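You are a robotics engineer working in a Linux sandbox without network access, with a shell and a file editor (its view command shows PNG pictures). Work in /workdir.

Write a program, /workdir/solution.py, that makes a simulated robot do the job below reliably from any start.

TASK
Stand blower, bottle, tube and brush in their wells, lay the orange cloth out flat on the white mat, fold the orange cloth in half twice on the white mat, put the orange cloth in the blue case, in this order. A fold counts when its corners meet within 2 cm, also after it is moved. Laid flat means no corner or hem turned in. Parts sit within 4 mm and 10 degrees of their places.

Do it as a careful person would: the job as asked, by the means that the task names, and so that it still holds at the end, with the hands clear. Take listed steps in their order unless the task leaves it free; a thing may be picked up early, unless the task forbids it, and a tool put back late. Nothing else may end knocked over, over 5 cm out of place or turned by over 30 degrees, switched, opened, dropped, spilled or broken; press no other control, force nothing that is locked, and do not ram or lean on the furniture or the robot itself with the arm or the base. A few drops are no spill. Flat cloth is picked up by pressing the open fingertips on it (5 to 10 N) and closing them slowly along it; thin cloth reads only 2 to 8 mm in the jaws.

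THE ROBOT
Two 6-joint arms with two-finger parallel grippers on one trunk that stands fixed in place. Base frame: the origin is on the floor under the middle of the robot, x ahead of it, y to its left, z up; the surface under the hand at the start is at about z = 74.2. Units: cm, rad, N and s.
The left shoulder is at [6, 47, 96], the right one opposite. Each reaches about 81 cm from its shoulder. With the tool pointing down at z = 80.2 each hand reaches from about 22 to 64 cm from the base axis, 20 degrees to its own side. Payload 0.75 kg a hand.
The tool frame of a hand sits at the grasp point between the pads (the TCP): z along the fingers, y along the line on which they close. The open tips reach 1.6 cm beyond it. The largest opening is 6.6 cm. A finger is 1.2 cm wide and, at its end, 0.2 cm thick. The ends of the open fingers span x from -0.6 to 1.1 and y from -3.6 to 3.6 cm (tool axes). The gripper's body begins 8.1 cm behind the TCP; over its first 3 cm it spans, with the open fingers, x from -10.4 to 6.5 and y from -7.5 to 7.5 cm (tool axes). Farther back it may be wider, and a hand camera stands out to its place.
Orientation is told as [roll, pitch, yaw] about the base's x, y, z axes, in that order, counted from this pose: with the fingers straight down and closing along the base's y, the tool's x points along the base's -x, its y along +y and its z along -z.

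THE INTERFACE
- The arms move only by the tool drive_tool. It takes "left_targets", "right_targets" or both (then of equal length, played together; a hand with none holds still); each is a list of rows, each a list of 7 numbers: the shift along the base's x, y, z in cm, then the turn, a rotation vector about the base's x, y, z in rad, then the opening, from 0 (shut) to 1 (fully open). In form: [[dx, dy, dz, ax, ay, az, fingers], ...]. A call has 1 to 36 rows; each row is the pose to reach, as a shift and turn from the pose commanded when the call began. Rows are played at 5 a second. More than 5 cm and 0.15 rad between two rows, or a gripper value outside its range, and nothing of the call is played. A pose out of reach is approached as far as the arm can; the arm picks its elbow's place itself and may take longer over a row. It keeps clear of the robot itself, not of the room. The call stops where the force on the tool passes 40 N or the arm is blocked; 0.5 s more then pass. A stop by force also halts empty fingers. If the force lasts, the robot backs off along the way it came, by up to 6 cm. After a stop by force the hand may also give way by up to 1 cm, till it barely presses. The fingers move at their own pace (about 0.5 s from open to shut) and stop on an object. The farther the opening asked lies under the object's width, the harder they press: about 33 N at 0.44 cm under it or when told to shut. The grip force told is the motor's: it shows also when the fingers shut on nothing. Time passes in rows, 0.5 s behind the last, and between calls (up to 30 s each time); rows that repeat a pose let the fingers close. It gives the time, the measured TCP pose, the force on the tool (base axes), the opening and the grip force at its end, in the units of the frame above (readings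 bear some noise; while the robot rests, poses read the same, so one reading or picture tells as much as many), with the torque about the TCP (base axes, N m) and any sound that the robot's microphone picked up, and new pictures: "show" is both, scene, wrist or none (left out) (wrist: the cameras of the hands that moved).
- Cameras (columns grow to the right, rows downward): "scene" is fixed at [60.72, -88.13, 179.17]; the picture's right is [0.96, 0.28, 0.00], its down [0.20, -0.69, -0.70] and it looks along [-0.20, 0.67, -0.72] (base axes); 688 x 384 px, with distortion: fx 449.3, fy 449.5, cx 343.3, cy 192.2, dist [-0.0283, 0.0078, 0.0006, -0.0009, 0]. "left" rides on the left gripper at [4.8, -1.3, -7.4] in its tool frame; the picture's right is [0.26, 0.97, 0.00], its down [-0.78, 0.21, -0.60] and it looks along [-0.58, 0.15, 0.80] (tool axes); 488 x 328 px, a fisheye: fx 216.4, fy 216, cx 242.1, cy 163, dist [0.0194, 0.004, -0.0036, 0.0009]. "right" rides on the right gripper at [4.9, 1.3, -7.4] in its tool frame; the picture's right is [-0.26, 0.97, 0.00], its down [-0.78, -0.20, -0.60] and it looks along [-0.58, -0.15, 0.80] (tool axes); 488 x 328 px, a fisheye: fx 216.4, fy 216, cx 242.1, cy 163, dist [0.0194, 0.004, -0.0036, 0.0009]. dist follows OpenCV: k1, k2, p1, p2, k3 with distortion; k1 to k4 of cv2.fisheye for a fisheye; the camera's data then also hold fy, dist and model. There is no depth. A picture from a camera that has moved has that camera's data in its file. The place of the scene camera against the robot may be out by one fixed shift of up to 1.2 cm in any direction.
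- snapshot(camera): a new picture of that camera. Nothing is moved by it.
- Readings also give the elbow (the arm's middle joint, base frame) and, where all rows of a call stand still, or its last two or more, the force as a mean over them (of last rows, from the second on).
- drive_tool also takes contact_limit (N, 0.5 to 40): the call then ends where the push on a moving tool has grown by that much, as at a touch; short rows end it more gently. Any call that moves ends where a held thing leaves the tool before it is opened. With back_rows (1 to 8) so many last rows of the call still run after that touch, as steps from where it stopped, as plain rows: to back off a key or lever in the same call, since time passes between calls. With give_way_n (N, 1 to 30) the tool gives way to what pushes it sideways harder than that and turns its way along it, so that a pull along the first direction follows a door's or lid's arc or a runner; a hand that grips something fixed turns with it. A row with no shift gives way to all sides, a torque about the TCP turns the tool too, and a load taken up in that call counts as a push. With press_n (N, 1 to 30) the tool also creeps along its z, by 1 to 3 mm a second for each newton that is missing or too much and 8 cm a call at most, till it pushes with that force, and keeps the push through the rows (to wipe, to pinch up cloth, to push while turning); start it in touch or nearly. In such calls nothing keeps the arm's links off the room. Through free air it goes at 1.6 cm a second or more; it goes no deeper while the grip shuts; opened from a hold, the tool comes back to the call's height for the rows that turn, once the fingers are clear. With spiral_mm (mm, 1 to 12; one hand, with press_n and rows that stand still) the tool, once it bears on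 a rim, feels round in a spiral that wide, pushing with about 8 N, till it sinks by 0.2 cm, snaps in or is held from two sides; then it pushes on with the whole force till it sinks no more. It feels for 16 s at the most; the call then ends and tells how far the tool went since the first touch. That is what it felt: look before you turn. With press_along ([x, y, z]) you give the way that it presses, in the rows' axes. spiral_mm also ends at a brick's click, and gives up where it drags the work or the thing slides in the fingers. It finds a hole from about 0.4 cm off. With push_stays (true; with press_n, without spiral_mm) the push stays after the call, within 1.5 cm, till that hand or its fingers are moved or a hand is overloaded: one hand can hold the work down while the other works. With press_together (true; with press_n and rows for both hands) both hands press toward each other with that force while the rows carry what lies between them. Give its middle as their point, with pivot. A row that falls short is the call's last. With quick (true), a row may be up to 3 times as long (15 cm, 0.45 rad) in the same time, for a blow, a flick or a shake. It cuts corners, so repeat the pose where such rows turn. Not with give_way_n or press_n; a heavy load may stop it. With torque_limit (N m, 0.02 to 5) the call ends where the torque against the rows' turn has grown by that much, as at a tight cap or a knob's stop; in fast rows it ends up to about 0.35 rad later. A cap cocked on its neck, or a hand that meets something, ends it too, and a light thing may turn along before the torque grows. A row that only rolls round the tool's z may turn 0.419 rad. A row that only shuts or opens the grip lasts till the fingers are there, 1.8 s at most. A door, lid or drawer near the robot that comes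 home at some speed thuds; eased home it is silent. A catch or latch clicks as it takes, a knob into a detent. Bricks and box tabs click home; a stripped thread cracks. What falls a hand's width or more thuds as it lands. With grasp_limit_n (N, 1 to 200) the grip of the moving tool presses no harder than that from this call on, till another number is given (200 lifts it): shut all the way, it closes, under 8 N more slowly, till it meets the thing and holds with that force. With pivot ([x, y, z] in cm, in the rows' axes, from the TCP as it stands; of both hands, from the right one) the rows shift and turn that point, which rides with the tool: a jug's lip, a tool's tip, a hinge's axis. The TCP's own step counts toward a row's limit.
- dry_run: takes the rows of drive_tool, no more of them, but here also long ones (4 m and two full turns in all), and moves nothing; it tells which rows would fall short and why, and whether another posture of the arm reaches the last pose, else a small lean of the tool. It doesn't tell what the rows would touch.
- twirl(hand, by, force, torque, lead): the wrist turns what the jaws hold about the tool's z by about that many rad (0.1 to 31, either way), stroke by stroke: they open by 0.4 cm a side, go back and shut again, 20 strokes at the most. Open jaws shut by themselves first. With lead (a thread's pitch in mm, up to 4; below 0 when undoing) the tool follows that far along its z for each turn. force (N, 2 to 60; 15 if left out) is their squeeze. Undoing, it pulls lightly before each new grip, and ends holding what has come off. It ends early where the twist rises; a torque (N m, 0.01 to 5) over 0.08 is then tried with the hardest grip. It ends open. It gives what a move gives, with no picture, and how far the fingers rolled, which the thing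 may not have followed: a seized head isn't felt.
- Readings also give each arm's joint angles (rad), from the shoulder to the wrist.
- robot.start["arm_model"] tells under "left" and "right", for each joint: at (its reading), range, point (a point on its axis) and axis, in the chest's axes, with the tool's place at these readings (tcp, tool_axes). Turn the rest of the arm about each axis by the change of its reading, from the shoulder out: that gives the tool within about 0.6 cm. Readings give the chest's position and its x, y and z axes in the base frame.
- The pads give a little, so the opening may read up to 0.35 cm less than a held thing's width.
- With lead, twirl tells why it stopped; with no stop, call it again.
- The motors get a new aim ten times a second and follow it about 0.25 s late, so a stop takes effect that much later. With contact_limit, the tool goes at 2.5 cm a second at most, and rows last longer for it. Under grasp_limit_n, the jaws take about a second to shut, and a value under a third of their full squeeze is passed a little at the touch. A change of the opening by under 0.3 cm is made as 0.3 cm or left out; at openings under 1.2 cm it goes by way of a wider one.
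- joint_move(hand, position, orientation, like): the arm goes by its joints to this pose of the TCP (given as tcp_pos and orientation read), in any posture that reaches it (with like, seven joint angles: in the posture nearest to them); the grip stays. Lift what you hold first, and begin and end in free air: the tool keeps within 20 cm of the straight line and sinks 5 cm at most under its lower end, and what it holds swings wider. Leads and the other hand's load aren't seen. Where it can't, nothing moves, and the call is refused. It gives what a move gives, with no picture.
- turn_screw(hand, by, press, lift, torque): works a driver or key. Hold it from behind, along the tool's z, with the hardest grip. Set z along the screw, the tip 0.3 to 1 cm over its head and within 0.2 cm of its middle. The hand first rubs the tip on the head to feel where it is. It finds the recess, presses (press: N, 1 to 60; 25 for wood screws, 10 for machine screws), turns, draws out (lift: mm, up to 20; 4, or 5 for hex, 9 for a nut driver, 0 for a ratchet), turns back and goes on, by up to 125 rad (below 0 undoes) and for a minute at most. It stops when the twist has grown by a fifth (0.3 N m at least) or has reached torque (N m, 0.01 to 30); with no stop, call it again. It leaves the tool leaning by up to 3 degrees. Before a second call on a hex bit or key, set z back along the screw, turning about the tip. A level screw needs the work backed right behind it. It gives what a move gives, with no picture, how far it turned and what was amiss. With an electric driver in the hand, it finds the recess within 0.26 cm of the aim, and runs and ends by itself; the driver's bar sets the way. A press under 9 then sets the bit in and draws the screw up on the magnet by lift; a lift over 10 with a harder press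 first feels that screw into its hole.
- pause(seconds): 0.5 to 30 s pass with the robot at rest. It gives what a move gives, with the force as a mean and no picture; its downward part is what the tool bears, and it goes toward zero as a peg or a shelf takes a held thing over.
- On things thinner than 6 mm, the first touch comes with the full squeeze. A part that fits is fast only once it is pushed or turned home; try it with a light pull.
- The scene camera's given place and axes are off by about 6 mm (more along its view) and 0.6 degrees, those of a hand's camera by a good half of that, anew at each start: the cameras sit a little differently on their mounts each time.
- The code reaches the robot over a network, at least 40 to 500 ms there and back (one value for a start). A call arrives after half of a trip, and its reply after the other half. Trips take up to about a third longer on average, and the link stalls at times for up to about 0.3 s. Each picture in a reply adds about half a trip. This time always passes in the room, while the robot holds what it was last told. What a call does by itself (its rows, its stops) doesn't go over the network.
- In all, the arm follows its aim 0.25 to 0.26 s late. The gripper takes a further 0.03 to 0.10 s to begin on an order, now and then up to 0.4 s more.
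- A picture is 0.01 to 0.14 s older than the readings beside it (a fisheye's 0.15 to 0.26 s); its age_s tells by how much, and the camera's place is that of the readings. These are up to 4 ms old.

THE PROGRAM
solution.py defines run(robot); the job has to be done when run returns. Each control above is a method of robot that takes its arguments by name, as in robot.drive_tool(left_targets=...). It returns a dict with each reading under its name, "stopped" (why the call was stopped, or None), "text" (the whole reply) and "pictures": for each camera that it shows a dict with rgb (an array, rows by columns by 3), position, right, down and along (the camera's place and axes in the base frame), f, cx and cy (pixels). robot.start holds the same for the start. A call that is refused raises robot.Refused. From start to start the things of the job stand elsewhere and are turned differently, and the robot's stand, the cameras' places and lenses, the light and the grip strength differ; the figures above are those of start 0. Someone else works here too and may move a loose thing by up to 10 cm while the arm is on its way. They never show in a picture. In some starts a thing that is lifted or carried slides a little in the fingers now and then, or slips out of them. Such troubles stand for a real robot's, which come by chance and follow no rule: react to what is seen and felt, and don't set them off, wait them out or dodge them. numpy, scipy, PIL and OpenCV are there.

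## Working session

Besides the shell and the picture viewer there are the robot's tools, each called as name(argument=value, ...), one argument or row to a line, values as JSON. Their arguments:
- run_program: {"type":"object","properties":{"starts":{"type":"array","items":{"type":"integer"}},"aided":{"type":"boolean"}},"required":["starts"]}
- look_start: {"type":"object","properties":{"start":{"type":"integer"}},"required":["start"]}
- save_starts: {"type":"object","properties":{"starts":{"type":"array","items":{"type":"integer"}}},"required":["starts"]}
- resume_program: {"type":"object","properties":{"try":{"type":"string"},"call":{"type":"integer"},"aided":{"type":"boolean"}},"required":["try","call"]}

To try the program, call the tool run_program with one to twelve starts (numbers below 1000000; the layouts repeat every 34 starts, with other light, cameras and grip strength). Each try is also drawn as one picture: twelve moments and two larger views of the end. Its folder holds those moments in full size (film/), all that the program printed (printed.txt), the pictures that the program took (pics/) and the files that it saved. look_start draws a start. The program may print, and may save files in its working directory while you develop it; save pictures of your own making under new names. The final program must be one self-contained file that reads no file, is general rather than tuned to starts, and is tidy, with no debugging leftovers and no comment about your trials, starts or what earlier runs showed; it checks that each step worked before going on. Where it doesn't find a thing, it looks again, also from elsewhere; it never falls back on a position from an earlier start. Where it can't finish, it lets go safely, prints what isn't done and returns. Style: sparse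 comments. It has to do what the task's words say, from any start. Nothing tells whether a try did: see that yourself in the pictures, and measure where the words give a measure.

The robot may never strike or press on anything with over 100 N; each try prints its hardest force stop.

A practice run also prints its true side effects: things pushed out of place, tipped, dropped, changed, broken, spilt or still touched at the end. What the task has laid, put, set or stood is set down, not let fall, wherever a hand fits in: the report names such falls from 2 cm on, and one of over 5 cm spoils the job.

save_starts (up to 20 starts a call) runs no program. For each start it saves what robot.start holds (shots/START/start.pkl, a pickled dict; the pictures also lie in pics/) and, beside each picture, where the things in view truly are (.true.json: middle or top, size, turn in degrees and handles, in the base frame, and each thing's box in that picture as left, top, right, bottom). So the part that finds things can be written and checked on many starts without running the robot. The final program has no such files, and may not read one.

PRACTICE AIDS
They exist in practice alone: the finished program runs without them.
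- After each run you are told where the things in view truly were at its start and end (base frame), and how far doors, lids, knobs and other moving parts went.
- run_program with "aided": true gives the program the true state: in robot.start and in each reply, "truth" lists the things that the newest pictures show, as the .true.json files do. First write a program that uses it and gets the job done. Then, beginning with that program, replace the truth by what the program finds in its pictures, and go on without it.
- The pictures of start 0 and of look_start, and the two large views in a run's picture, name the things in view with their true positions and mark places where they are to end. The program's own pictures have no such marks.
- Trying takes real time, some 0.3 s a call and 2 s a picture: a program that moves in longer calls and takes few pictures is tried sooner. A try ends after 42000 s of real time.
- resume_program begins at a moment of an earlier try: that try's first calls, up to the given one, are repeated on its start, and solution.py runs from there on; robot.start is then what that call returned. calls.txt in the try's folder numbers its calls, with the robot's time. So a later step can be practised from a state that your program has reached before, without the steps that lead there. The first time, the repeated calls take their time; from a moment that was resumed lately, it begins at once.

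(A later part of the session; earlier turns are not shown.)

```bash
cd /workdir; cat src/e_outline.py src/f_cloth.py
```

```text
# ---------------------------------------------------------------- seeing cloth

SIDE = 29.8


def warmth(rgb):
    return (rgb[..., 0] - rgb[..., 1]) / (rgb.sum(-1) + 20)


class Vertex:
    """A place where the outline turns sharply; it may be a corner of the cloth or only the end of a fold."""

    def __init__(self, outline, index):
        self.index = index
        self.point = outline.at(index)
        self.ways, self.runs, lines, bends = [], [], [], []
        for sense in (1, -1):
            points = outline.at(index + sense * np.arange(3, 14))
            way = np.linalg.svd(points - points.mean(0))[2][0]
            way *= np.sign(way @ (points[-1] - points[0]))
            self.ways.append(way)
            lines.append(points.mean(0))
            bends.append(np.abs(cross(way, points - points.mean(0))).max())
            self.runs.append(outline.straight_run(index, sense))
        self.angle = np.arccos(np.clip(self.ways[0] @ self.ways[1], -1, 1))
        self.outward = -unit(self.ways[0] + self.ways[1])
        tip = lines[0] + self.ways[0] * cross(lines[1] - lines[0], self.ways[1]) / (cross(*self.ways) + 1e-6)
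        self.blunt, self.bend = norm(tip - self.point), max(bends)
        self.score = np.exp(-((self.angle - np.pi / 2) / 0.3) ** 2 - (self.blunt / 0.8) ** 2 - (self.bend / 0.25) ** 2)


class Outline:
    """The outline of the cloth on the table, counterclockwise, as some pictures agree on it."""

    STEP = 0.25

    def __init__(self, views, centre, z=MAT_Z + 0.1):
        self.views = views
        self.grid = Grid(centre, 42, 0.14)
        cloth, bare = np.zeros((2,) + self.grid.shape, bool)
        for view in views:
            rgb = self.grid.draw(view, view.colours(), z)
            warm = warmth(rgb) > 0.085
            cloth |= warm
            bare |= ~warm & ((rgb.max(-1) > 85) | (greenness(rgb) > 0.06))
        mask = cv2.morphologyEx((cloth & ~bare).astype(np.uint8), cv2.MORPH_CLOSE, np.ones((3, 3)))
        contours = cv2.findContours(mask, cv2.RETR_EXTERNAL, cv2.CHAIN_APPROX_NONE)[0]
        self.area = max(map(cv2.contourArea, contours), default=0) * self.grid.step**2
        if self.area < 50:
            raise Lost("the cloth is not in sight")
        contour = max(contours, key=cv2.contourArea)
        self.mask = cv2.drawContours(np.zeros_like(mask), [contour], -1, 1, -1) > 0
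        self.centre = at_height(self.grid.xy[self.mask].mean(0), MAT_Z)
        self.whole = np.sum(ndimage.binary_dilation(self.mask, iterations=2) & ~cloth & ~bare) < 25
        points = ndimage.gaussian_filter1d(self.grid.origin + self.grid.step * contour[:, 0, ::-1], 1.2, axis=0, mode="wrap")
        if cross(points, np.roll(points, -1, 0)).sum() < 0:
            points = points[::-1]
        length = np.r_[0, np.cumsum(norm(np.diff(points, axis=0)))]
        self.points = at_height(np.c_[[np.interp(np.arange(0, length[-1], self.STEP), length, c) for c in points.T]].T, MAT_Z)
        ahead, behind = (unit(np.roll(self.points, shift, 0) - self.points) for shift in (-7, 7))
        sharpness = np.where(cross(ahead, behind) > 0, (ahead * behind).sum(1), -1)
        peaks = (sharpness > -0.8) & (sharpness == ndimage.maximum_filter1d(sharpness, 13, mode="wrap"))
        self.vertices = [Vertex(self, index) for index in np.flatnonzero(peaks)]

    def at(self, index):
        return self.points[index % len(self.points)]

    def straight_run(self, index, sense):
        """For how many steps from this point on the outline stays about straight."""
        points = self.at(index + sense * np.arange(int(SIDE / self.STEP) + 4))
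        for count in range(8, len(points), 2):
            chord = points[count] - points[0]
            if np.abs(cross(unit(chord), points[:count] - points[0])).max() > 0.3 + 0.03 * norm(chord):
                break
        return count - 2

    def depth(self, points):
        """How far points lie inside the outline."""
        contour = self.points[:, :2].astype(np.float32)
        return np.array([cv2.pointPolygonTest(contour, (float(x), float(y)), True) for x, y, _ in np.atleast_2d(points)])

    def quad(self):
        """Where straight lines fitted to the four sides meet, counterclockwise from the near right."""
        corners = at_height(cv2.boxPoints(cv2.minAreaRect(self.points[:, :2].astype(np.float32))), MAT_Z)
        middle = corners.mean(0)
        corners = np.array(sorted(corners, key=lambda corner: bearing(corner - middle)))
        for _ in range(2):
            lines = []
            for a, b in zip(corners, np.roll(corners, -1, 0)):
                share, inside = (self.points - a) @ (b - a) / norm(b - a) ** 2, cross(unit(b - a), self.points - a)
                near = self.points[(np.abs(share - 0.5) < 0.42) & (inside < 4)]
                if len(near) < 8:
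                    return corners
                fit = cv2.fitLine(near[:, :2].astype(np.float32), cv2.DIST_L1, 0, 0.01, 0.01).ravel()
                lines.append((at_height(fit[2:], MAT_Z), at_height(fit[:2], 0.0)))
            corners = np.array([p + u * cross(q - p, v) / (cross(u, v) + 1e-6) for (p, u), (q, v) in zip(lines[-1:] + lines, lines)])
        return corners

    def sides(self):
        """The lengths of the right, far, left and near side."""
        return norm(np.roll(self.quad(), -1, 0) - self.quad())

    def dents(self):
        """How far the outline falls short of its four corners, and of its sides at the most."""
        corners = self.quad()
        along = np.vstack([np.linspace(a, b, 21)[2:-2] for a, b in zip(corners, np.roll(corners, -1, 0))])
        return -self.depth(corners), -self.depth(along).min()


# ---------------------------------------------------------------- handling cloth

HAND_BALLS = np.array([(-8, 0, -11, 2.5), (-4, 0, -11, 2.5), (4.5, 0, -9, 2.5), (0, 5, -10.5, 2.5), (0, -5, -10.5, 2.5),
                       (0, 0, -12, 3.5), (0, 0, -18, 4), (0, 0, -4.5, 2.5), (0, 0, -1, 1.5)])


def hands_gap(first, second):
    a, b = (p + HAND_BALLS[:, :3] @ R.T for p, R in (first, second))
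    return np.min(norm(a[:, None] - b) - HAND_BALLS[:, 3] - HAND_BALLS[:, 3:])


class Grip:
    """Where the open fingertips come down on the cloth, the bearing on which they close, and how they shift meanwhile."""

    def __init__(self, point, closing, width, drift=np.zeros(3), lean=np.zeros(3)):
        self.point, self.closing, self.width, self.drift, self.lean = at_height(point, MAT_Z), closing, width, drift, lean
        self.pose = None


class ClothHands(ItemHands):
    """Looks at the cloth, pinches it and lets go of it."""

    def __init__(self, robot):
        super().__init__(robot)
        self.cloth_at = None
        self.misses = 0

    def cloth_views(self, centre, height, dip):
        """Pictures from two sides, by both hands where both get there."""
        poses = {arm: self.viewpoint(arm, centre, height, -arm.side * np.pi / 2 - bearing(centre - arm.shoulder), 0.7, dip)
                 for arm in self.arms if abs(centre[1]) < 22}
        if poses and None not in poses.values() and hands_gap(*poses.values()) > 2:
            self.move({arm: [(at_height(arm.pose[0], max(arm.pose[0][2], 86)), arm.pose[1]), pose] for arm, pose in poses.items()},
                      dict.fromkeys(poses, 1.0), step=3.5, rest=2)
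            return [self.look(arm) for arm in self.arms]
        arm = min(self.arms, key=lambda arm: norm(centre - arm.shoulder))
        return [view for swing in (0.6, -0.6) if (view := self.look_at(arm, centre, height - 5, swing + dip - 0.37))]

    def see_cloth(self, height=37.0):
        places = [self.cloth_at] + [self.mat.point(x, y) for x, y in ((-8, 35), (0, 0), (12, 35), (-5, -30))]
        for centre in [place for place in places if place is not None]:
            try:
                outline = Outline(self.cloth_views(centre, height, 0.37), centre)
                if norm((outline.centre - centre)[:2]) > 9:
                    outline = Outline(self.cloth_views(outline.centre, height, 0.37), outline.centre)
                if not outline.whole:
                    outline = Outline(outline.views + self.cloth_views(outline.centre, height, 0.62), outline.centre)
            except Lost:
                continue
            self.cloth_at = outline.centre
            note(self, outline)  #D
            return outline
        raise Trouble("the cloth is nowhere to be seen")

    def can_take(self, arm, grip):
        pose = grip.pose = arm.level_hand(grip.point, grip.closing, grip.lean)
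        return bool(pose) and self.room(pose) > 1 and arm.reaches(pose, (pose[0] + 5 * UP, pose[1]))

    def bear_down(self, rows, press=4, **options):
        """Plays rows of (shift, opening) while the fingertips press on the table."""
        targets = {arm.name + "_targets": [[*map(float, shift), 0.0, 0.0, 0.0, float(grip)] for shift, grip in steps]
                   for arm, steps in rows.items()}
        for arm, steps in rows.items():
            arm.grip = steps[-1][1]
        return self.call("drive_tool", **targets, press_n=press, press_along=[0, 0, -1], **options)["stopped"]

    def land(self, arms, press=4):
        for _ in range(5):
            before = {arm: arm.tip[2] for arm in arms}
            self.bear_down({arm: [(np.zeros(3), arm.grip)] * 4 for arm in arms}, press)
            if all(before[arm] - arm.tip[2] < 0.04 or arm.force[2] > press + 1.5 for arm in arms):
                break

    def touch_down(self, grips, press):
        """Presses the open fingertips, both bearing alike, on the cloth."""
        tips, axes = {arm: grip.point for arm, grip in grips.items()}, {arm: grip.pose[1] for arm, grip in grips.items()}

        def above(height):
            return {arm: [(tips[arm] + height * UP - axes[arm] @ TIP, axes[arm])] for arm in grips}

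        if len(grips) == 1:
            self.take_turn(*grips)
        self.move(above(10.0), {arm: grip.width / FULL_OPEN for arm, grip in grips.items()}, step=3)
        for _ in range(3):
            self.move(above(2.5), step=2)
            self.move(above(0.5), step=1.2)
            self.land(grips, press)
            miss = {arm: at_height(arm.tip - grip.point, 0.0) for arm, grip in grips.items()}
            log("  down", *[np.r_[miss[a][:2], slope(a), a.tip[2], a.force[2]] for a in grips])  #D
            if all(abs(arm.slope) < 0.014 and norm(miss[arm]) < 0.4 for arm in grips):
                return
            for arm in grips:
                tips[arm] = tips[arm] - 0.8 * miss[arm]
                axes[arm] = rot(0.8 * arm.slope * np.cross(UP, axes[arm][:, 1])) @ axes[arm]

    def pinch(self, grips, press=4, squeeze=15):
        self.touch_down(grips, press)
        shares = np.r_[np.linspace(0, 1, 7)[1:], 1]
        stopped = self.bear_down({arm: [(s * grip.drift, (1 - s) * arm.grip) for s in shares] for arm, grip in grips.items()},
                                 press, grasp_limit_n=squeeze)
        if stopped or any(arm.opening > 0.3 for arm in grips):
            log("  closing", stopped, [a.opening for a in grips])  #D
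            self.bear_down({arm: [(np.zeros(3), 0.0)] * 6 for arm in grips}, press)
        log("  pinched", [(a.opening, self.reading[a.name + "_grasp_force"]) for a in grips], self.reading["t"], ct(self))  #D
        if any(arm.opening < 0.07 for arm in grips):
            self.misses += 1
            self.unpinch(grips)
            raise Lost("the cloth did not come between the fingers")

    def unpinch(self, grips):
        """Opens the fingers on the table, so that they draw the pinched place smooth again."""
        self.land(grips, 3)
        shares = np.r_[np.linspace(0, 1, 7)[1:], 1]
        rows = {}
        for arm, grip in grips.items():
            back = -rot(UP * (bearing(arm.pose[1][:, 1]) - grip.closing)) @ grip.drift
            rows[arm] = [(s * back, s * grip.width / FULL_OPEN) for s in shares]
        self.bear_down(rows, 3, grasp_limit_n=200)
        self.move({arm: [(arm.pose[0] + 6 * UP, arm.pose[1])] for arm in grips}, step=1.5)

    def release(self, sweeps, leans=None):
        """Opens a little and smooths the pinched place down along each hand's sweep."""
        self.fingers(dict.fromkeys(sweeps, 0.3), grasp_limit_n=200)
        self.trace({arm: [(arm.tip + sweep + rise * UP, bearing(arm.pose[1][:, 1])) for rise in (0, 7)] for arm, sweep in sweeps.items()},
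                   step=1.0, leans=leans)

    def draw(self, routes, **options):
        """Moves hands that hold cloth."""
        stopped = self.trace(routes, **options)
        if stopped or any(arm.opening < 0.04 for arm in routes):
            log("  draw", stopped, [a.opening for a in routes])  #D
            raise Lost("the cloth has slipped")

    def drop_safely(self):
        """Lays down on the mat whatever cloth is still in a hand."""
        holding = [arm for arm in self.arms if arm.grip == 0 and arm.opening > 0.04]
        self.park(*[arm for arm in self.arms if arm not in holding])
        if holding:
            shift = self.mat.point(-8, 4 * sum(arm.side for arm in holding), 1.5) - np.mean([arm.tip for arm in holding], 0)
            self.trace({arm: [(arm.tip + shift * s, bearing(arm.pose[1][:, 1])) for s in ([1, 1, 0], 1)] for arm in holding})
            self.release(dict.fromkeys(holding, np.zeros(3)))
            self.cloth_at = self.mat.point(-4, 0)


# ---------------------------------------------------------------- spreading the cloth

class Spreader(ClothHands):
    """Hangs the cloth by its likeliest corners and lays it down, again and again, till it lies flat."""

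    def corner_grips(self, arm, outline, vertex, toward):
        """Ways to pinch a vertex. Cloth rises in a fold when the fingers close along a hem; on the bias it only shrinks."""
        width = 3.6 + 0.7 * (self.misses % 3)
        grips = []
        for way in sorted(vertex.ways, key=lambda way: -way @ toward, reverse=self.misses % 2 == 1):
            inward = np.cross(UP, way) * np.sign(cross(vertex.outward, way))
            point = vertex.point + (width / 2 + 0.7 + 1.3 / np.tan(np.clip(vertex.angle, 0.7, 1.8))) * way + 1.3 * inward
            grips += [Grip(point, bearing(way) + flip, width, width / 2 * way) for flip in (0, np.pi)]
        for skew in np.arange(1, 13) * np.pi / 6 + np.pi / 3:
            grips.append(Grip(vertex.point - 3.4 * vertex.outward, bearing(vertex.outward) + skew, 5.2))
        for rank, grip in enumerate(grips):
            grip.rank = min(rank // 2, 3)
            if outline.depth(grip.point)[0] > 0.6 and self.can_take(arm, grip):
                yield grip

    @staticmethod
    def twist(arm, point, closing):
        return wrap(closing - np.pi / 2 - bearing(point - arm.shoulder))

    def turns_freely(self, arm, grip, stations):
        """Whether the wrist can follow to these (point, turn)."""
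        start = self.twist(arm, grip.point, grip.closing) + bearing(grip.point - arm.shoulder)
        return all(abs(start + turn - bearing(point - arm.shoulder)) < 2.65 for point, turn in [(grip.point, 0)] + stations)

    def drape(self, outline, vertex):
        """The left hand hangs the cloth by one corner and draws it out across the mat; gives whether it could."""
        arm = self.left
        end = next((p for y in np.arange(-11, 10) if norm(((p := self.mat.point(-6, y)) - arm.shoulder)[:2]) < 66), self.mat.point(-6, 10))
        start = self.mat.point(-6, min(self.mat.local(end)[1] + 55, 47))
        turn = wrap(self.mat.yaw - np.pi / 2 - bearing(vertex.outward))
        for grip, turn in itertools.product(self.corner_grips(arm, outline, vertex, -vertex.outward), (turn, turn - 2 * np.pi * np.sign(turn))):
            early = turn - np.clip(turn, -1, 1)
            if self.turns_freely(arm, grip, [(start, early), (end, turn)]):
                break
        else:
            return False
        log("drape", outline.vertices.index(vertex), grip.rank, self.mat.local(grip.point), grip.closing, turn)  #D
        self.pinch({arm: grip})
        early, late, way = grip.closing + early, grip.closing + turn, unit(end - start)
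        self.draw({arm: [(grip.point + 12 * UP, grip.closing), (start + 42 * UP, early)]}, step=2.5)
        self.cloth_at = end - 17 * way
        self.draw({arm: [(start + 4 * way + 36 * UP, early), (start + 22 * way + 25 * UP, late),
                         (end - 7 * way + 4 * UP, late), (end + 0.6 * UP, late)]})
        self.unpinch({arm: grip})
        return True

    def lay_plan(self, outline, a, b):
        """How the left hand takes vertex a and the right hand b: grips, their turns and the way to draw; or None."""
        line = b.point - a.point
        turn = wrap(self.mat.yaw - np.pi / 2 - bearing(line))
        if abs(turn) > 1.9:
            return None
        way = -np.sign(cross(line, outline.centre - a.point))
        options = []
        for arm, vertex in zip(self.arms, (a, b)):
            own = turn + np.clip(wrap(self.mat.yaw + np.arctan2(arm.side, way) - bearing(vertex.outward) - turn), -1.2, 1.2)
            stations = [(self.mat.point(x, 11 * arm.side), own) for x in (-20, 15)]
            options.append([(grip, own) for grip in self.corner_grips(arm, outline, vertex, arm.side * line)
                            if self.turns_freely(arm, grip, stations)][:4])
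        for (left, left_turn), (right, right_turn) in sorted(itertools.product(*options), key=lambda pair: pair[0][0].rank + pair[1][0].rank):
            if hands_gap(left.pose, right.pose) > 1.5:
                return {self.left: left, self.right: right}, {self.left: left_turn, self.right: right_turn}, way
        return None

    def lay(self, grips, turns, way, known=False, how="unpinch"):
        """Hangs the cloth between both hands and lays it down while drawing it away from the robot (way 1) or towards it (-1)."""
        self.pinch(grips)
        self.cloth_at = middle = self.mat.centre
        first, line = (self.left.tip + self.right.tip) / 2, self.left.tip - self.right.tip
        half, skew = norm(line) / 2, wrap(bearing(line) - np.pi / 2 - self.mat.yaw)
        # where each hand is from the held hem once the cloth hangs
        insets = {arm: 1.3 + (grip.width - 0.6) * np.cos(grip.closing + turns[arm] - self.mat.yaw) ** 2 for arm, grip in grips.items()}

        def hold(x, z, share=1.0):
            centre = at_height(first + share * (middle + x * self.mat.R[:, 0] - first), MAT_Z + z)
            across = heading(self.mat.yaw + np.pi / 2 + (1 - share) * skew)
            return {arm: (centre + arm.side * half * across - share * way * insets[arm] * self.mat.R[:, 0], grip.closing + share * turns[arm])
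                    for arm, grip in grips.items()}

        def along(*places, **options):
            self.draw({arm: [place[arm] for place in places] for arm in self.arms}, **options)

        half -= 0.5
        along(hold(0, 8, 0), hold(0, 20, 0.3), hold(0, 28, 0.65), hold(0, 33))
        while half < 17 and not known:
            half += 0.6
            along(hold(0, 33), step=0.5)
            reached = (self.left.tip - self.right.tip) @ self.mat.R[:, 1] / 2
            pull = (self.right.force - self.left.force) @ self.mat.R[:, 1] / 2
            log("   pull", half, reached, pull)  #D
            if pull > 9 or (pull > 3 and reached < half - 0.25):
                half = reached - 0.5
                break
        log("  hang", ct(self)); HOOK(self, hold, along, way)  #D
        ahead = middle[0]
        near, far = max(STAND_X + 4.5 - ahead, -28), min(66.5 - ahead, FAR_WALL - 9)
        start, end = (near, min(far - 2, 17.5, near + 41)) if way > 0 else (far, max(-17.5, far - 41))
        log("  path", start, end)  #D
        along(hold(start, 31))
        along(*[hold(start + share * (end - start), z) for share, z in ((0.12, 27.5), (0.3, 23), (0.5, 17), (0.9, 4), (1, 0.6))], step=STEP)
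        snap(self, how)  #D
        if how == "unpinch":
            self.unpinch(grips)
        else:
            self.release({arm: self.mat.R @ [way * how[0], arm.side * how[1], 0] for arm in self.arms})

    def spread_once(self, outline):
        options = []
        for a, b in itertools.permutations(outline.vertices, 2):
            line = b.point - a.point
            apart = norm(line)
            if apart > 15 and outline.area > 260:
                in_line = min(max(way @ line for way in a.ways), -min(way @ line for way in b.ways)) > 0.96 * apart
                hem = in_line and abs(apart - SIDE) < 2.5
                options.append(((a.score + 0.1) * (b.score + 0.1) * np.exp(-abs(apart - SIDE) / 15) * (3 if hem else 1), a, b))
        for score, a, b in sorted(options, key=lambda option: -option[0]):
            plan = self.lay_plan(outline, a, b)
            if plan:
                log("lay", outline.vertices.index(a), outline.vertices.index(b), score, [g.rank for g in plan[0].values()], np.array([*plan[1].values()]), plan[2])  #D
                return self.lay(*plan)
        for vertex in sorted(outline.vertices, key=lambda v: -(v.score + 0.2) * norm(v.point - outline.centre) ** 2):
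            if self.drape(outline, vertex):
                return None
        raise Trouble("the cloth is out of reach")
```

```bash
cd /workdir; cat src/g_fold.py dev.py e20.py both.py; ls runs | tail -20
```

```text
# ---------------------------------------------------------------- folding the cloth and putting it away

class Folder(Spreader):
    """A fold is made by hanging the cloth from its middle line and laying it down, which lines the halves up by itself."""

    def fold(self, grips, end, way, height, travel, **pressure):
        """Both hands hang the cloth and draw it along way until the middle between them is at end."""
        self.pinch(grips, **pressure)
        first, line = (self.left.tip + self.right.tip) / 2, self.left.tip - self.right.tip
        turn = wrap(bearing(way) + np.pi / 2 - bearing(line), np.pi)
        leans = {arm: grip.lean for arm, grip in grips.items()}

        def along(*places, **options):
            self.draw({arm: [(at_height(point, MAT_Z + z) + arm.side * 0.49 * rot(UP * share * turn) @ (line * [1, 1, 0]), grip.closing + share * turn)
                             for point, z, share in places] for arm, grip in grips.items()}, leans=leans, **options)

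        along((first, height, 0), (end - travel * way, height, 1), step=1.5, rest=4)
        log("  hang", ct(self), hands_gap(self.left.pose, self.right.pose), [a.opening for a in grips]); snap(self, "hang")  #D
        self.cloth_at = end - 5 * way
        along(*[(end - share * travel * way, z, 1) for share, z in ((0.92, 14.5), (0.7, 11.5), (0.2, 4), (0, 1.1))], step=1.5)
        log("  down", ct(self), hands_gap(self.left.pose, self.right.pose)); snap(self, "down", self.right)  #D
        self.release(dict.fromkeys(grips, 4 * way), leans)

    def first_fold(self, outline):
        near_right, far_right, far_left, near_left = outline.quad()
        middles = (near_left + far_left) / 2, (near_right + far_right) / 2
        across = unit(middles[0] - middles[1])
        grips = {arm: Grip(middle - 2 * arm.side * across, bearing(across) - arm.side * np.pi / 2, 4.0) for arm, middle in zip(self.arms, middles)}
        if not all(self.can_take(arm, grip) for arm, grip in grips.items()):
            raise OutOfReach("the cloth's sides are out of reach")
        x, y = self.mat.local([49.0, 5.5])
        self.fold(grips, self.mat.point(np.clip(x, -5, 16), np.clip(y, -3.5, 3.5)), self.mat.R[:, 0], 17, 20)

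    def second_fold(self, outline):
        near_right, far_right, far_left, near_left = outline.quad()
        near, far = (near_left + near_right) / 2, (far_left + far_right) / 2
        along = unit(far - near)
        grips = {self.left: Grip(far - INSET[0] * along, bearing(along) + np.pi / 2, 4.5),
                 self.right: Grip(near + INSET[1] * along, bearing(along) - np.pi / 2, 4.5, lean=0.58 * along)}
        if not all(self.can_take(arm, grip) for arm, grip in grips.items()):
            raise OutOfReach("the cloth's middle is out of reach")
        log("gap", hands_gap(*[g.pose for g in grips.values()]), [self.room(g.pose) for g in grips.values()], [g.pose[1][:, 2] for g in grips.values()])  #D
        middle = np.mean([grip.point for grip in grips.values()], 0)
        self.fold(grips, middle - 10 * self.mat.R[:, 1], -self.mat.R[:, 1], 19, 21, press=8, squeeze=200)


import pickle, time, os, glob
np.set_printoptions(suppress=True, linewidth=200, precision=2)
def state_of(c):
    d={k:v for k,v in c.__dict__.items() if k not in ('robot','left','right','arms','reading')}
    a=[{k:v for k,v in arm.__dict__.items() if k not in ('rig','sightings','finger_edges')} for arm in c.arms]
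    return d,a,{k:v for k,v in c.reading.items() if k!='pictures'}
class U(pickle.Unpickler):
    def find_class(self,m,n):
        return globals()[n] if n in globals() and isinstance(globals()[n],type) else super().find_class(m,n)
def plain(o):
    if isinstance(o,dict): return {k:plain(v) for k,v in o.items()}
    if isinstance(o,(list,tuple)): return type(o)(plain(v) for v in o)
    if type(o).__module__==__name__: return {'__cls':type(o).__name__,**plain(o.__dict__)}
    return o
def unplain(o):
    if isinstance(o,dict):
        d={k:unplain(v) for k,v in o.items()}
        if '__cls' in d:
            x=object.__new__(globals()[d.pop('__cls')]); x.__dict__.update(d); return x
        return d
    if isinstance(o,(list,tuple)): return type(o)(unplain(v) for v in o)
    return o
def dump(o,name): pickle.dump(plain(o),open(name+'.pkl','wb'))
def load(name): return unplain(pickle.load(open(name if name.endswith('.pkl') else name+'.pkl','rb')))
def checkpoint(c,name):
    dump(state_of(c),name); print('CHECKPOINT',name,'t',c.reading['t'],flush=True)
def restore(cls,robot,name):
    d,a,rd=load(name)
    c=object.__new__(cls); c.__dict__.update(d); c.robot=robot
    c.reading={**rd,**(robot.start if robot else {})}
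    c.arms=[]
    for x in a:
        arm=object.__new__(Arm); arm.__dict__.update(x); arm.rig=c; arm.sightings=[]; arm.finger_edges=None; c.arms.append(arm)
    c.arms=tuple(c.arms); c.left,c.right=c.arms
    return c
def truth(c,name):
    return next((t for t in c.reading.get('truth',[]) if name in t['name']),None)
def sheet(ims,name,cols=3,scale=1):
    ims=[np.nan_to_num(i).clip(0,255).astype(np.uint8) for i in ims]
    ims=[cv2.cvtColor(i,8) if i.ndim==2 else i for i in ims]
    H=max(i.shape[0] for i in ims); W=max(i.shape[1] for i in ims)
    ims=[cv2.copyMakeBorder(i,0,H-i.shape[0],0,W-i.shape[1],0) for i in ims]
    while len(ims)%cols: ims.append(ims[0]*0)
    im=np.vstack([np.hstack(ims[i:i+cols]) for i in range(0,len(ims),cols)])
    if scale!=1: im=cv2.resize(im,None,fx=scale,fy=scale,interpolation=cv2.INTER_AREA if scale<1 else cv2.INTER_CUBIC)
    cv2.imwrite(name,im[:,:,::-1])
def log(*a):
    print(*[str(x).replace('np.float64','').replace('array','') if not isinstance(x,float) else round(x,2) for x in a],file=open('log.txt','a'),flush=True)
def ct(c):
    t=truth(c,'cloth')
    return t and f"own {t['own_corners']} open {t['lies_open']} top {t['top_z']}"
class Exp:
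    def __init__(s,robot,name):
        s.c=c=restore(Job if 'Job' in globals() else Folder,robot,name); c.__dict__.setdefault('misses',0); s.ims=[]; s.t=time.time()
        for a in c.arms: a.grip=1.0 if a.opening>6.3 else 0.0 if a.opening<1 else a.opening/6.6
    def snap(s,*a,tag=''):
        c=s.c
        for x in a:
            v=c.scene() if x is None else c.look(x); im=v.rgb
            if x is None:
                u=v.project(c.mat.point(0,0,12)).astype(int); x0=int(np.clip(u[0]-122,0,688-244)); y0=int(np.clip(u[1]-82,0,384-164))
                im=cv2.resize(im[y0:y0+164,x0:x0+244],None,fx=2,fy=2,interpolation=cv2.INTER_CUBIC)
            im=im.copy(); cv2.putText(im,f'{len(s.ims)} {tag}',(5,20),0,.6,(255,255,0),2); s.ims.append(im)
        log(len(s.ims)-1,tag,c.reading['t'],round(time.time()-s.t),ct(c),c.left.opening,c.right.opening)
        sheet(s.ims,'sheet.png',4,.8)
        return v
    def own(s): return np.array(truth(s.c,'cloth')['own_corners'])
def pinch(c,goals,width=4.0,force=4,z=MAT_Z,hover=6,rows=6):
    def at(a,h):
        p,R=goals[a]; return at_height(p,z+h)-R@TIP,R
    c.move({a:[at(a,hover)] for a in goals},{a:width/6.6 for a in goals})
    c.move({a:[at(a,0.8)] for a in goals},step=1.5); c.settle({a:at(a,0.8) for a in goals},.2,1)
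    for a in goals:
        for k in range(4):
            z0=a.tip[2]
            r=c.call('drive_tool',**{a.name+'_targets':[[0]*6+[a.grip]]*5},press_n=force,press_along=[0,0,-1])
            log('  pressed',a.tip,r[a.name+'_contact_force'],r['stopped'],r['t'])
            if z0-a.tip[2]<0.08 and k or a.tip[2]<z+.35: break
        r=c.call('drive_tool',**{a.name+'_targets':[[0]*6+[float(g)] for g in np.r_[np.linspace(a.grip,0,rows+1)[1:],0]]},press_n=force,press_along=[0,0,-1])
        a.grip=0; a.play[1:3]=1
        log('  closed',a.tip,r[a.name+'_contact_force'],r['stopped'],a.opening,r['t'],ct(c))
def held(c,x,z,half,turn,y=0):
    # turn: +45deg = far corner bisector, 0 = along x, -45deg = near corner bisector
    return {a:(c.mat.point(x,y+a.side*half,z),(0 if a.side>0 else np.pi)+a.side*turn) for a in c.arms}
def run2(c,*ws,**k): return c.trace({a:[w[a] for w in ws] for a in c.arms},**k)
def forces(c): return c.reading['left_contact_force'],c.reading['right_contact_force']
def lay(e,near=-15.5):
    c=e.c; L,R=c.arms
    c.move({a:[(a.pose[0]+6*UP,a.pose[1])] for a in c.arms})
    h=min(10,norm(L.tip-R.tip)/2)
    run2(c,held(c,-2,22,h,.2),held(c,0,33,9.5,0))
    run2(c,held(c,0,33,10.7,0),step=.4)
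    r=run2(c,held(c,0,33,16,0),contact_limit=5,step=.4)
    d=norm(L.tip-R.tip); log('stretch',r,d,forces(c)); h=d/2-.5
    run2(c,held(c,6,33,h,0)); e.snap(None); log(forces(c))
    r=run2(c,held(c,near+30,30,h,0),held(c,near+27,25.5,h,0),held(c,near+14,13,h,-.2),held(c,near+3,3,h,-.7),held(c,near,.8,h,-.78),step=2)
    log(r,forces(c),L.tip,R.tip); e.snap(None,L,R)
    c.fingers({L:.3,R:.3},3); e.snap(L,R)
    run2(c,held(c,near-3,.8,h+3,-.78),held(c,near-3,8,h+3,-.78),step=1)
    c.move({a:[(c.mat.point(-10,a.side*14,24),attitude(-a.side*.9,-.1))] for a in c.arms},{L:1,R:1}); e.snap(None,L,R)
def reach_pinch(c,a,p,yaw):
    for t in np.arange(0,.9,.1):
        A=attitude(yaw,t)
        if a.inverse(at_height(p,MAT_Z-.5)-A@TIP+1.5*heading(yaw),A) is not None: log('tilt',t); return p,A
def pinch2(c,goals,force=4,z=MAT_Z,rows=7,keep=1.0):
    # goals: arm -> (outer finger point, outward bearing, closing bearing, width)
    def at(a,h):
        p,out,cl,w=goals[a]; return at_height(p-keep*w/2*heading(out),z+h),cl
    def pose(a,h):
        p,cl=at(a,h); yaw=cl-np.pi/2
        for t in np.arange(0,.9,.05):
            A=attitude(yaw,t); wr=at(a,0)[0]-A@TIP-20*A[:,2]
            if norm(wr-a.shoulder)<EASY_REACH: break
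        return p-A@TIP,A
    c.move({a:[pose(a,6)] for a in goals},{a:goals[a][3]/6.6 for a in goals})
    c.move({a:[pose(a,0.8)] for a in goals},step=1.5); c.settle({a:pose(a,0.8) for a in goals},.15,2)
    log(' aim',[a.tip-at(a,.8)[0] for a in goals])
    for k in range(4):
        z0={a:a.tip[2] for a in goals}
        r=c.call('drive_tool',**{a.name+'_targets':[[0]*6+[a.grip]]*5 for a in goals},press_n=force,press_along=[0,0,-1])
        log('  pressed',[a.tip-at(a,0)[0] for a in goals],forces(c),r['stopped'],r['t'])
        if all(z0[a]-a.tip[2]<0.08 and k or a.tip[2]<z+.35 for a in goals): break
    r=c.call('drive_tool',**{a.name+'_targets':[[*map(float,-keep*s*goals[a][3]/2*heading(goals[a][1])),0,0,0,float(a.grip*(1-s))] for s in np.r_[np.linspace(0,1,rows+1)[1:],1]] for a in goals},press_n=force,press_along=[0,0,-1])
    for a in goals: a.grip=0; a.play[1:3]=1
    log('  closed',[a.tip for a in goals],forces(c),r['stopped'],[a.opening for a in goals],r['t'],ct(c))
def overview(e,tag=''):
    c=e.c
    c.move({a:[(c.mat.point(-10,a.side*15,24),attitude(-a.side*.9,-.1))] for a in c.arms},{a:1 for a in c.arms}); e.snap(None,*c.arms,tag=tag)
def slope(a): return np.degrees(a.pose[1][2,1])
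def press(c,arms,rows,force):
    return c.call('drive_tool',**{a.name+'_targets':rows[a] for a in arms},press_n=force,press_along=[0,0,-1])
def pinch3(c,a,p,cl,w,force=4,bias=0,fix=True,rows=7):
    def pose(h):
        A=attitude(cl-np.pi/2); A=rot(A[:,0]*-np.radians(bias))@A; return at_height(p,MAT_Z+h)-A@TIP,A
    c.go(a,pose(4),grip=w/6.6); c.go(a,pose(.8),step=1.5); s=[slope(a)]
    for k in range(4):
        z0=a.tip[2]; press(c,[a],{a:[[0]*6+[a.grip]]*4},force); s.append(slope(a))
        if z0-a.tip[2]<0.08 and k or a.tip[2]<MAT_Z+.35: break
    for k in range(3 if fix else 0):
        if abs(slope(a)-bias)<.25: break
        R=a.pose[1]; turn=R[:,0]*np.radians(slope(a)-bias)*np.sign(-R[2,2]); shift=R@TIP-rot(turn)@R@TIP
        press(c,[a],{a:[[*map(float,shift),*map(float,turn),a.grip]]*3},force); s.append(slope(a))
    o0=np.array(truth(c,'cloth')['own_corners']); t0=c.reading['t']; z=a.tip[2]; f=c.reading[a.name+'_contact_force']; tq=c.reading[a.name+'_torque']
    r=press(c,[a],{a:[[0]*6+[float(a.grip*(1-s))] for s in np.r_[np.linspace(0,1,rows+1)[1:],1]]},force); a.grip=0; a.play[1:3]=1
    o1=np.array(truth(c,'cloth')['own_corners'])
    log(a.name,'w',w,'F',force,'slopes',np.array(s),round(slope(a),2),'z',round(z,2),f,tq,'OPEN',a.opening,'dt',round(r['t']-t0,1),'moved',((o1-o0)@heading(cl)))
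def unpinch(c,a,w,force=3):
    press(c,[a],{a:[[0]*6+[float(w/6.6*s)] for s in np.r_[np.linspace(0,1,5)[1:],1]]},force); a.grip=w/6.6
    c.go(a,(a.pose[0]+4*UP,a.pose[1]))
def tr(c,item,foot):
    t=truth(c,item.name)
    if not t or not hasattr(c,'off'): return ''
    return f"T{(np.array(t['centre'])+c.off-foot-UP*item.top/2)} {t['tilt']}"
import traceback
def record(cls,robot,body):
    c=cls(robot) if isinstance(cls,type) else cls; c0=Rig.look; shots=[]
    def look(self,arm):
        v=c0(self,arm); v.truth=self.reading.get('truth'); v.t=self.reading['t']; shots.append(v); return v
    Rig.look=look
    call0=Rig.call; n=[0]
    def call(self,tool,**k):
        r=call0(self,tool,**k); n[0]+=1
        m=truth(self,'mat')
        if m and self.mat is not None and hasattr(self,'calibrated') and not hasattr(self,'off'): self.off=self.mat.centre-m['top']
        if r.get('stopped') and 'contact_limit' not in k: log('STOP',n[0],r['stopped'])
        return r
    Rig.call=call; Rig.ncalls=n
    try: body(c)
    except Exception as ex:
        log('FAILED',c.reading['t'],traceback.format_exc()[-600:]); print('FAILED',repr(ex))
    dump(shots,'shots')
def overlay(v,it,f,axis=UP,h=None,size=380):
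    R=axes_about(axis); P,O,C=it.outline((v.p-f)@R); P=f+P@R.T; ok,px,n=v.edges(P,O@R.T,C,3); uv=v.project(P)
    m=(uv.max(0)+uv.min(0))/2; h=h or max(25,np.ptp(uv,axis=0).max()*.6); S=size/2/h
    im=cv2.warpAffine(v.rgb,np.array([[S,0,-S*(m[0]-h)],[0,S,-S*(m[1]-h)]],float),(size,size),flags=cv2.INTER_CUBIC)
    for u,o,p in zip(uv,ok,px):
        cv2.circle(im,tuple(map(int,(u-m+h)*S)),1,(0,0,255) if o else (255,0,0),-1)
        if o: cv2.circle(im,tuple(map(int,(p-m+h)*S)),1,(255,255,0),-1)
    return im
NOTES=[]
def note(c,o):
    t=truth(c,'cloth'); own=np.array(t['own_corners'])+getattr(c,'off',0) if t else None
    NOTES.append(dict(views=o.views,centre=o.centre,own=own,t=c.reading['t'],open=t and t['lies_open'],top=t and t['top_z'],mat=c.mat))
    dump(NOTES,'notes')
    log('SEEN',len(NOTES)-1,c.reading['t'],'area',round(o.area),o.whole,t and (t['lies_open'],t['top_z']),
        ' '.join(f"{i}:{v.score:.2f}"+('*%d'%norm(own-v.point).argmin() if t and norm(own-v.point).min()<1.2 else '') for i,v in enumerate(o.vertices)))
def draw_note(n,k=0,size=420,half=27,o=None,label=''):
    o=o or Outline(n['views'],n['centre']); g=Grid(o.centre,half,2*half/size); v=o.views[k]
    im=np.nan_to_num(g.draw(v,v.rgb.astype(np.float32),MAT_Z+.1)).clip(0,255).astype(np.uint8)[::-1,::-1].copy()
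    px=lambda p: tuple(int(x) for x in (size-g.cell(p))[::-1])
    for p in o.points[::3]: cv2.circle(im,px(p),0,(0,0,255),-1)
    for i,x in enumerate(o.vertices):
        cv2.putText(im,f'{i}:{x.score:.1f}',tuple(np.add(px(x.point+2.2*x.outward),(-14,4)).tolist()),0,.42,(0,0,160),1)
    if n['own'] is not None:
        for i,p in enumerate(n['own']): cv2.circle(im,px(p),5,(0,255,255),1)
    cv2.putText(im,f"{label} {n['open']}",(4,16),0,.55,(255,0,255),2)
    return im
SNAPS=[]
def snap(c,tag,*arms):
    for x in (None,)+arms:
        v=c.scene() if x is None else c.look(x); im=v.rgb
        if x is None:
            u=v.project(c.mat.point(0,0,8)).astype(int); x0=int(np.clip(u[0]-122,0,688-244)); y0=int(np.clip(u[1]-82,0,384-164))
            im=cv2.resize(im[y0:y0+164,x0:x0+244],None,fx=2,fy=2,interpolation=cv2.INTER_CUBIC)
        im=im.copy(); cv2.putText(im,f'{len(NOTES)} {tag}',(5,20),0,.6,(255,255,0),2); SNAPS.append(im)
    sheet(SNAPS,"sheet.png",5,.65)
def HOOK(*a): pass
def zoom(c,tag,p,half=60):
    v=c.scene(); u=v.project(p).astype(int); im=cv2.copyMakeBorder(v.rgb,half,half,half,half,0)[u[1]:u[1]+2*half,u[0]:u[0]+2*half]
    im=cv2.resize(im,(328,328),interpolation=cv2.INTER_CUBIC); cv2.putText(im,f'{len(NOTES)} {tag}',(5,20),0,.6,(255,255,0),2); SNAPS.append(im); sheet(SNAPS,"sheet.png",5,.65)
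STEP=2.0
def lay_exp(robot,variants,far=1,name='029_start3'):
    e=Exp(robot,f'/workdir/runs/{name}/packed')
    def body(c):
        global STEP
        c.cloth_at=c.mat.point(-2,0)
        for far,kind,how,STEP in variants:
            o=c.see_cloth()
            a,b=[max(o.vertices,key=lambda v:(v.point-o.centre)@[far,s,0]) for s in (1,-1)]
            cg=c.corner_grips
            if kind=='side': c.corner_grips=lambda arm,o,v,t:cg(arm,o,v,np.array([-far,0,0.]))
            plan=c.lay_plan(o,a,b); c.__dict__.pop('corner_grips',0)
            log('lay',far,kind,how,[g.rank for g in plan[0].values()])
            try: c.lay(*plan,True,how)
            except Lost as ex: log('LOST',ex); c.drop_safely()
        c.see_cloth()
    record(e.c,robot,body)
INSET=(2,3)
def pairs(c):
    o=np.array(truth(c,'cloth')['own_corners']); return np.array([norm(o[i]-o[j]) for i,j in ((0,1),(1,2),(2,3),(3,0),(0,2),(1,3))])
def seen(c,h=37):
    o=c.see_cloth(h); log('   sides',o.sides(),*o.dents(),'pairs',pairs(c),ct(c)); return o
def run(robot):
    e=Exp(robot,'/workdir/runs/029_start3/packed')
    def body(c):
        c.cloth_at=c.mat.point(2,0)
        c.first_fold(seen(c)); c.second_fold(seen(c)); seen(c,27)
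    record(e.c,robot,body)
from lib import *
import sys
d=sorted(glob.glob('runs/*'))[-1]; N=load(d+'/notes.pkl') if os.path.exists(d+'/notes.pkl') else []
parts=[]
if N:
    sheet([draw_note(n,0,316,24,label=str(i)) for i,n in enumerate(N)],'v/c.png',5); parts.append(cv2.imread('v/c.png'))
if os.path.exists(d+'/sheet.png'): parts.append(cv2.imread(d+'/sheet.png'))
W=max(p.shape[1] for p in parts)
cv2.imwrite('v/a.png',np.vstack([cv2.copyMakeBorder(x,0,0,0,W-x.shape[1],0) for x in parts]))
print(d); print(''.join(l[:210].rstrip()+'\n' for l in open(d+'/log.txt')))
027_start32
027_start9
028_start13
028_start21
028_start3
029_start0
029_start1
029_start13
029_start18
029_start3
029_start31
029_start32
029_start9
030_start3
031_start3
032_start3
033_start3
034_start3
035_start3
036_start3
```

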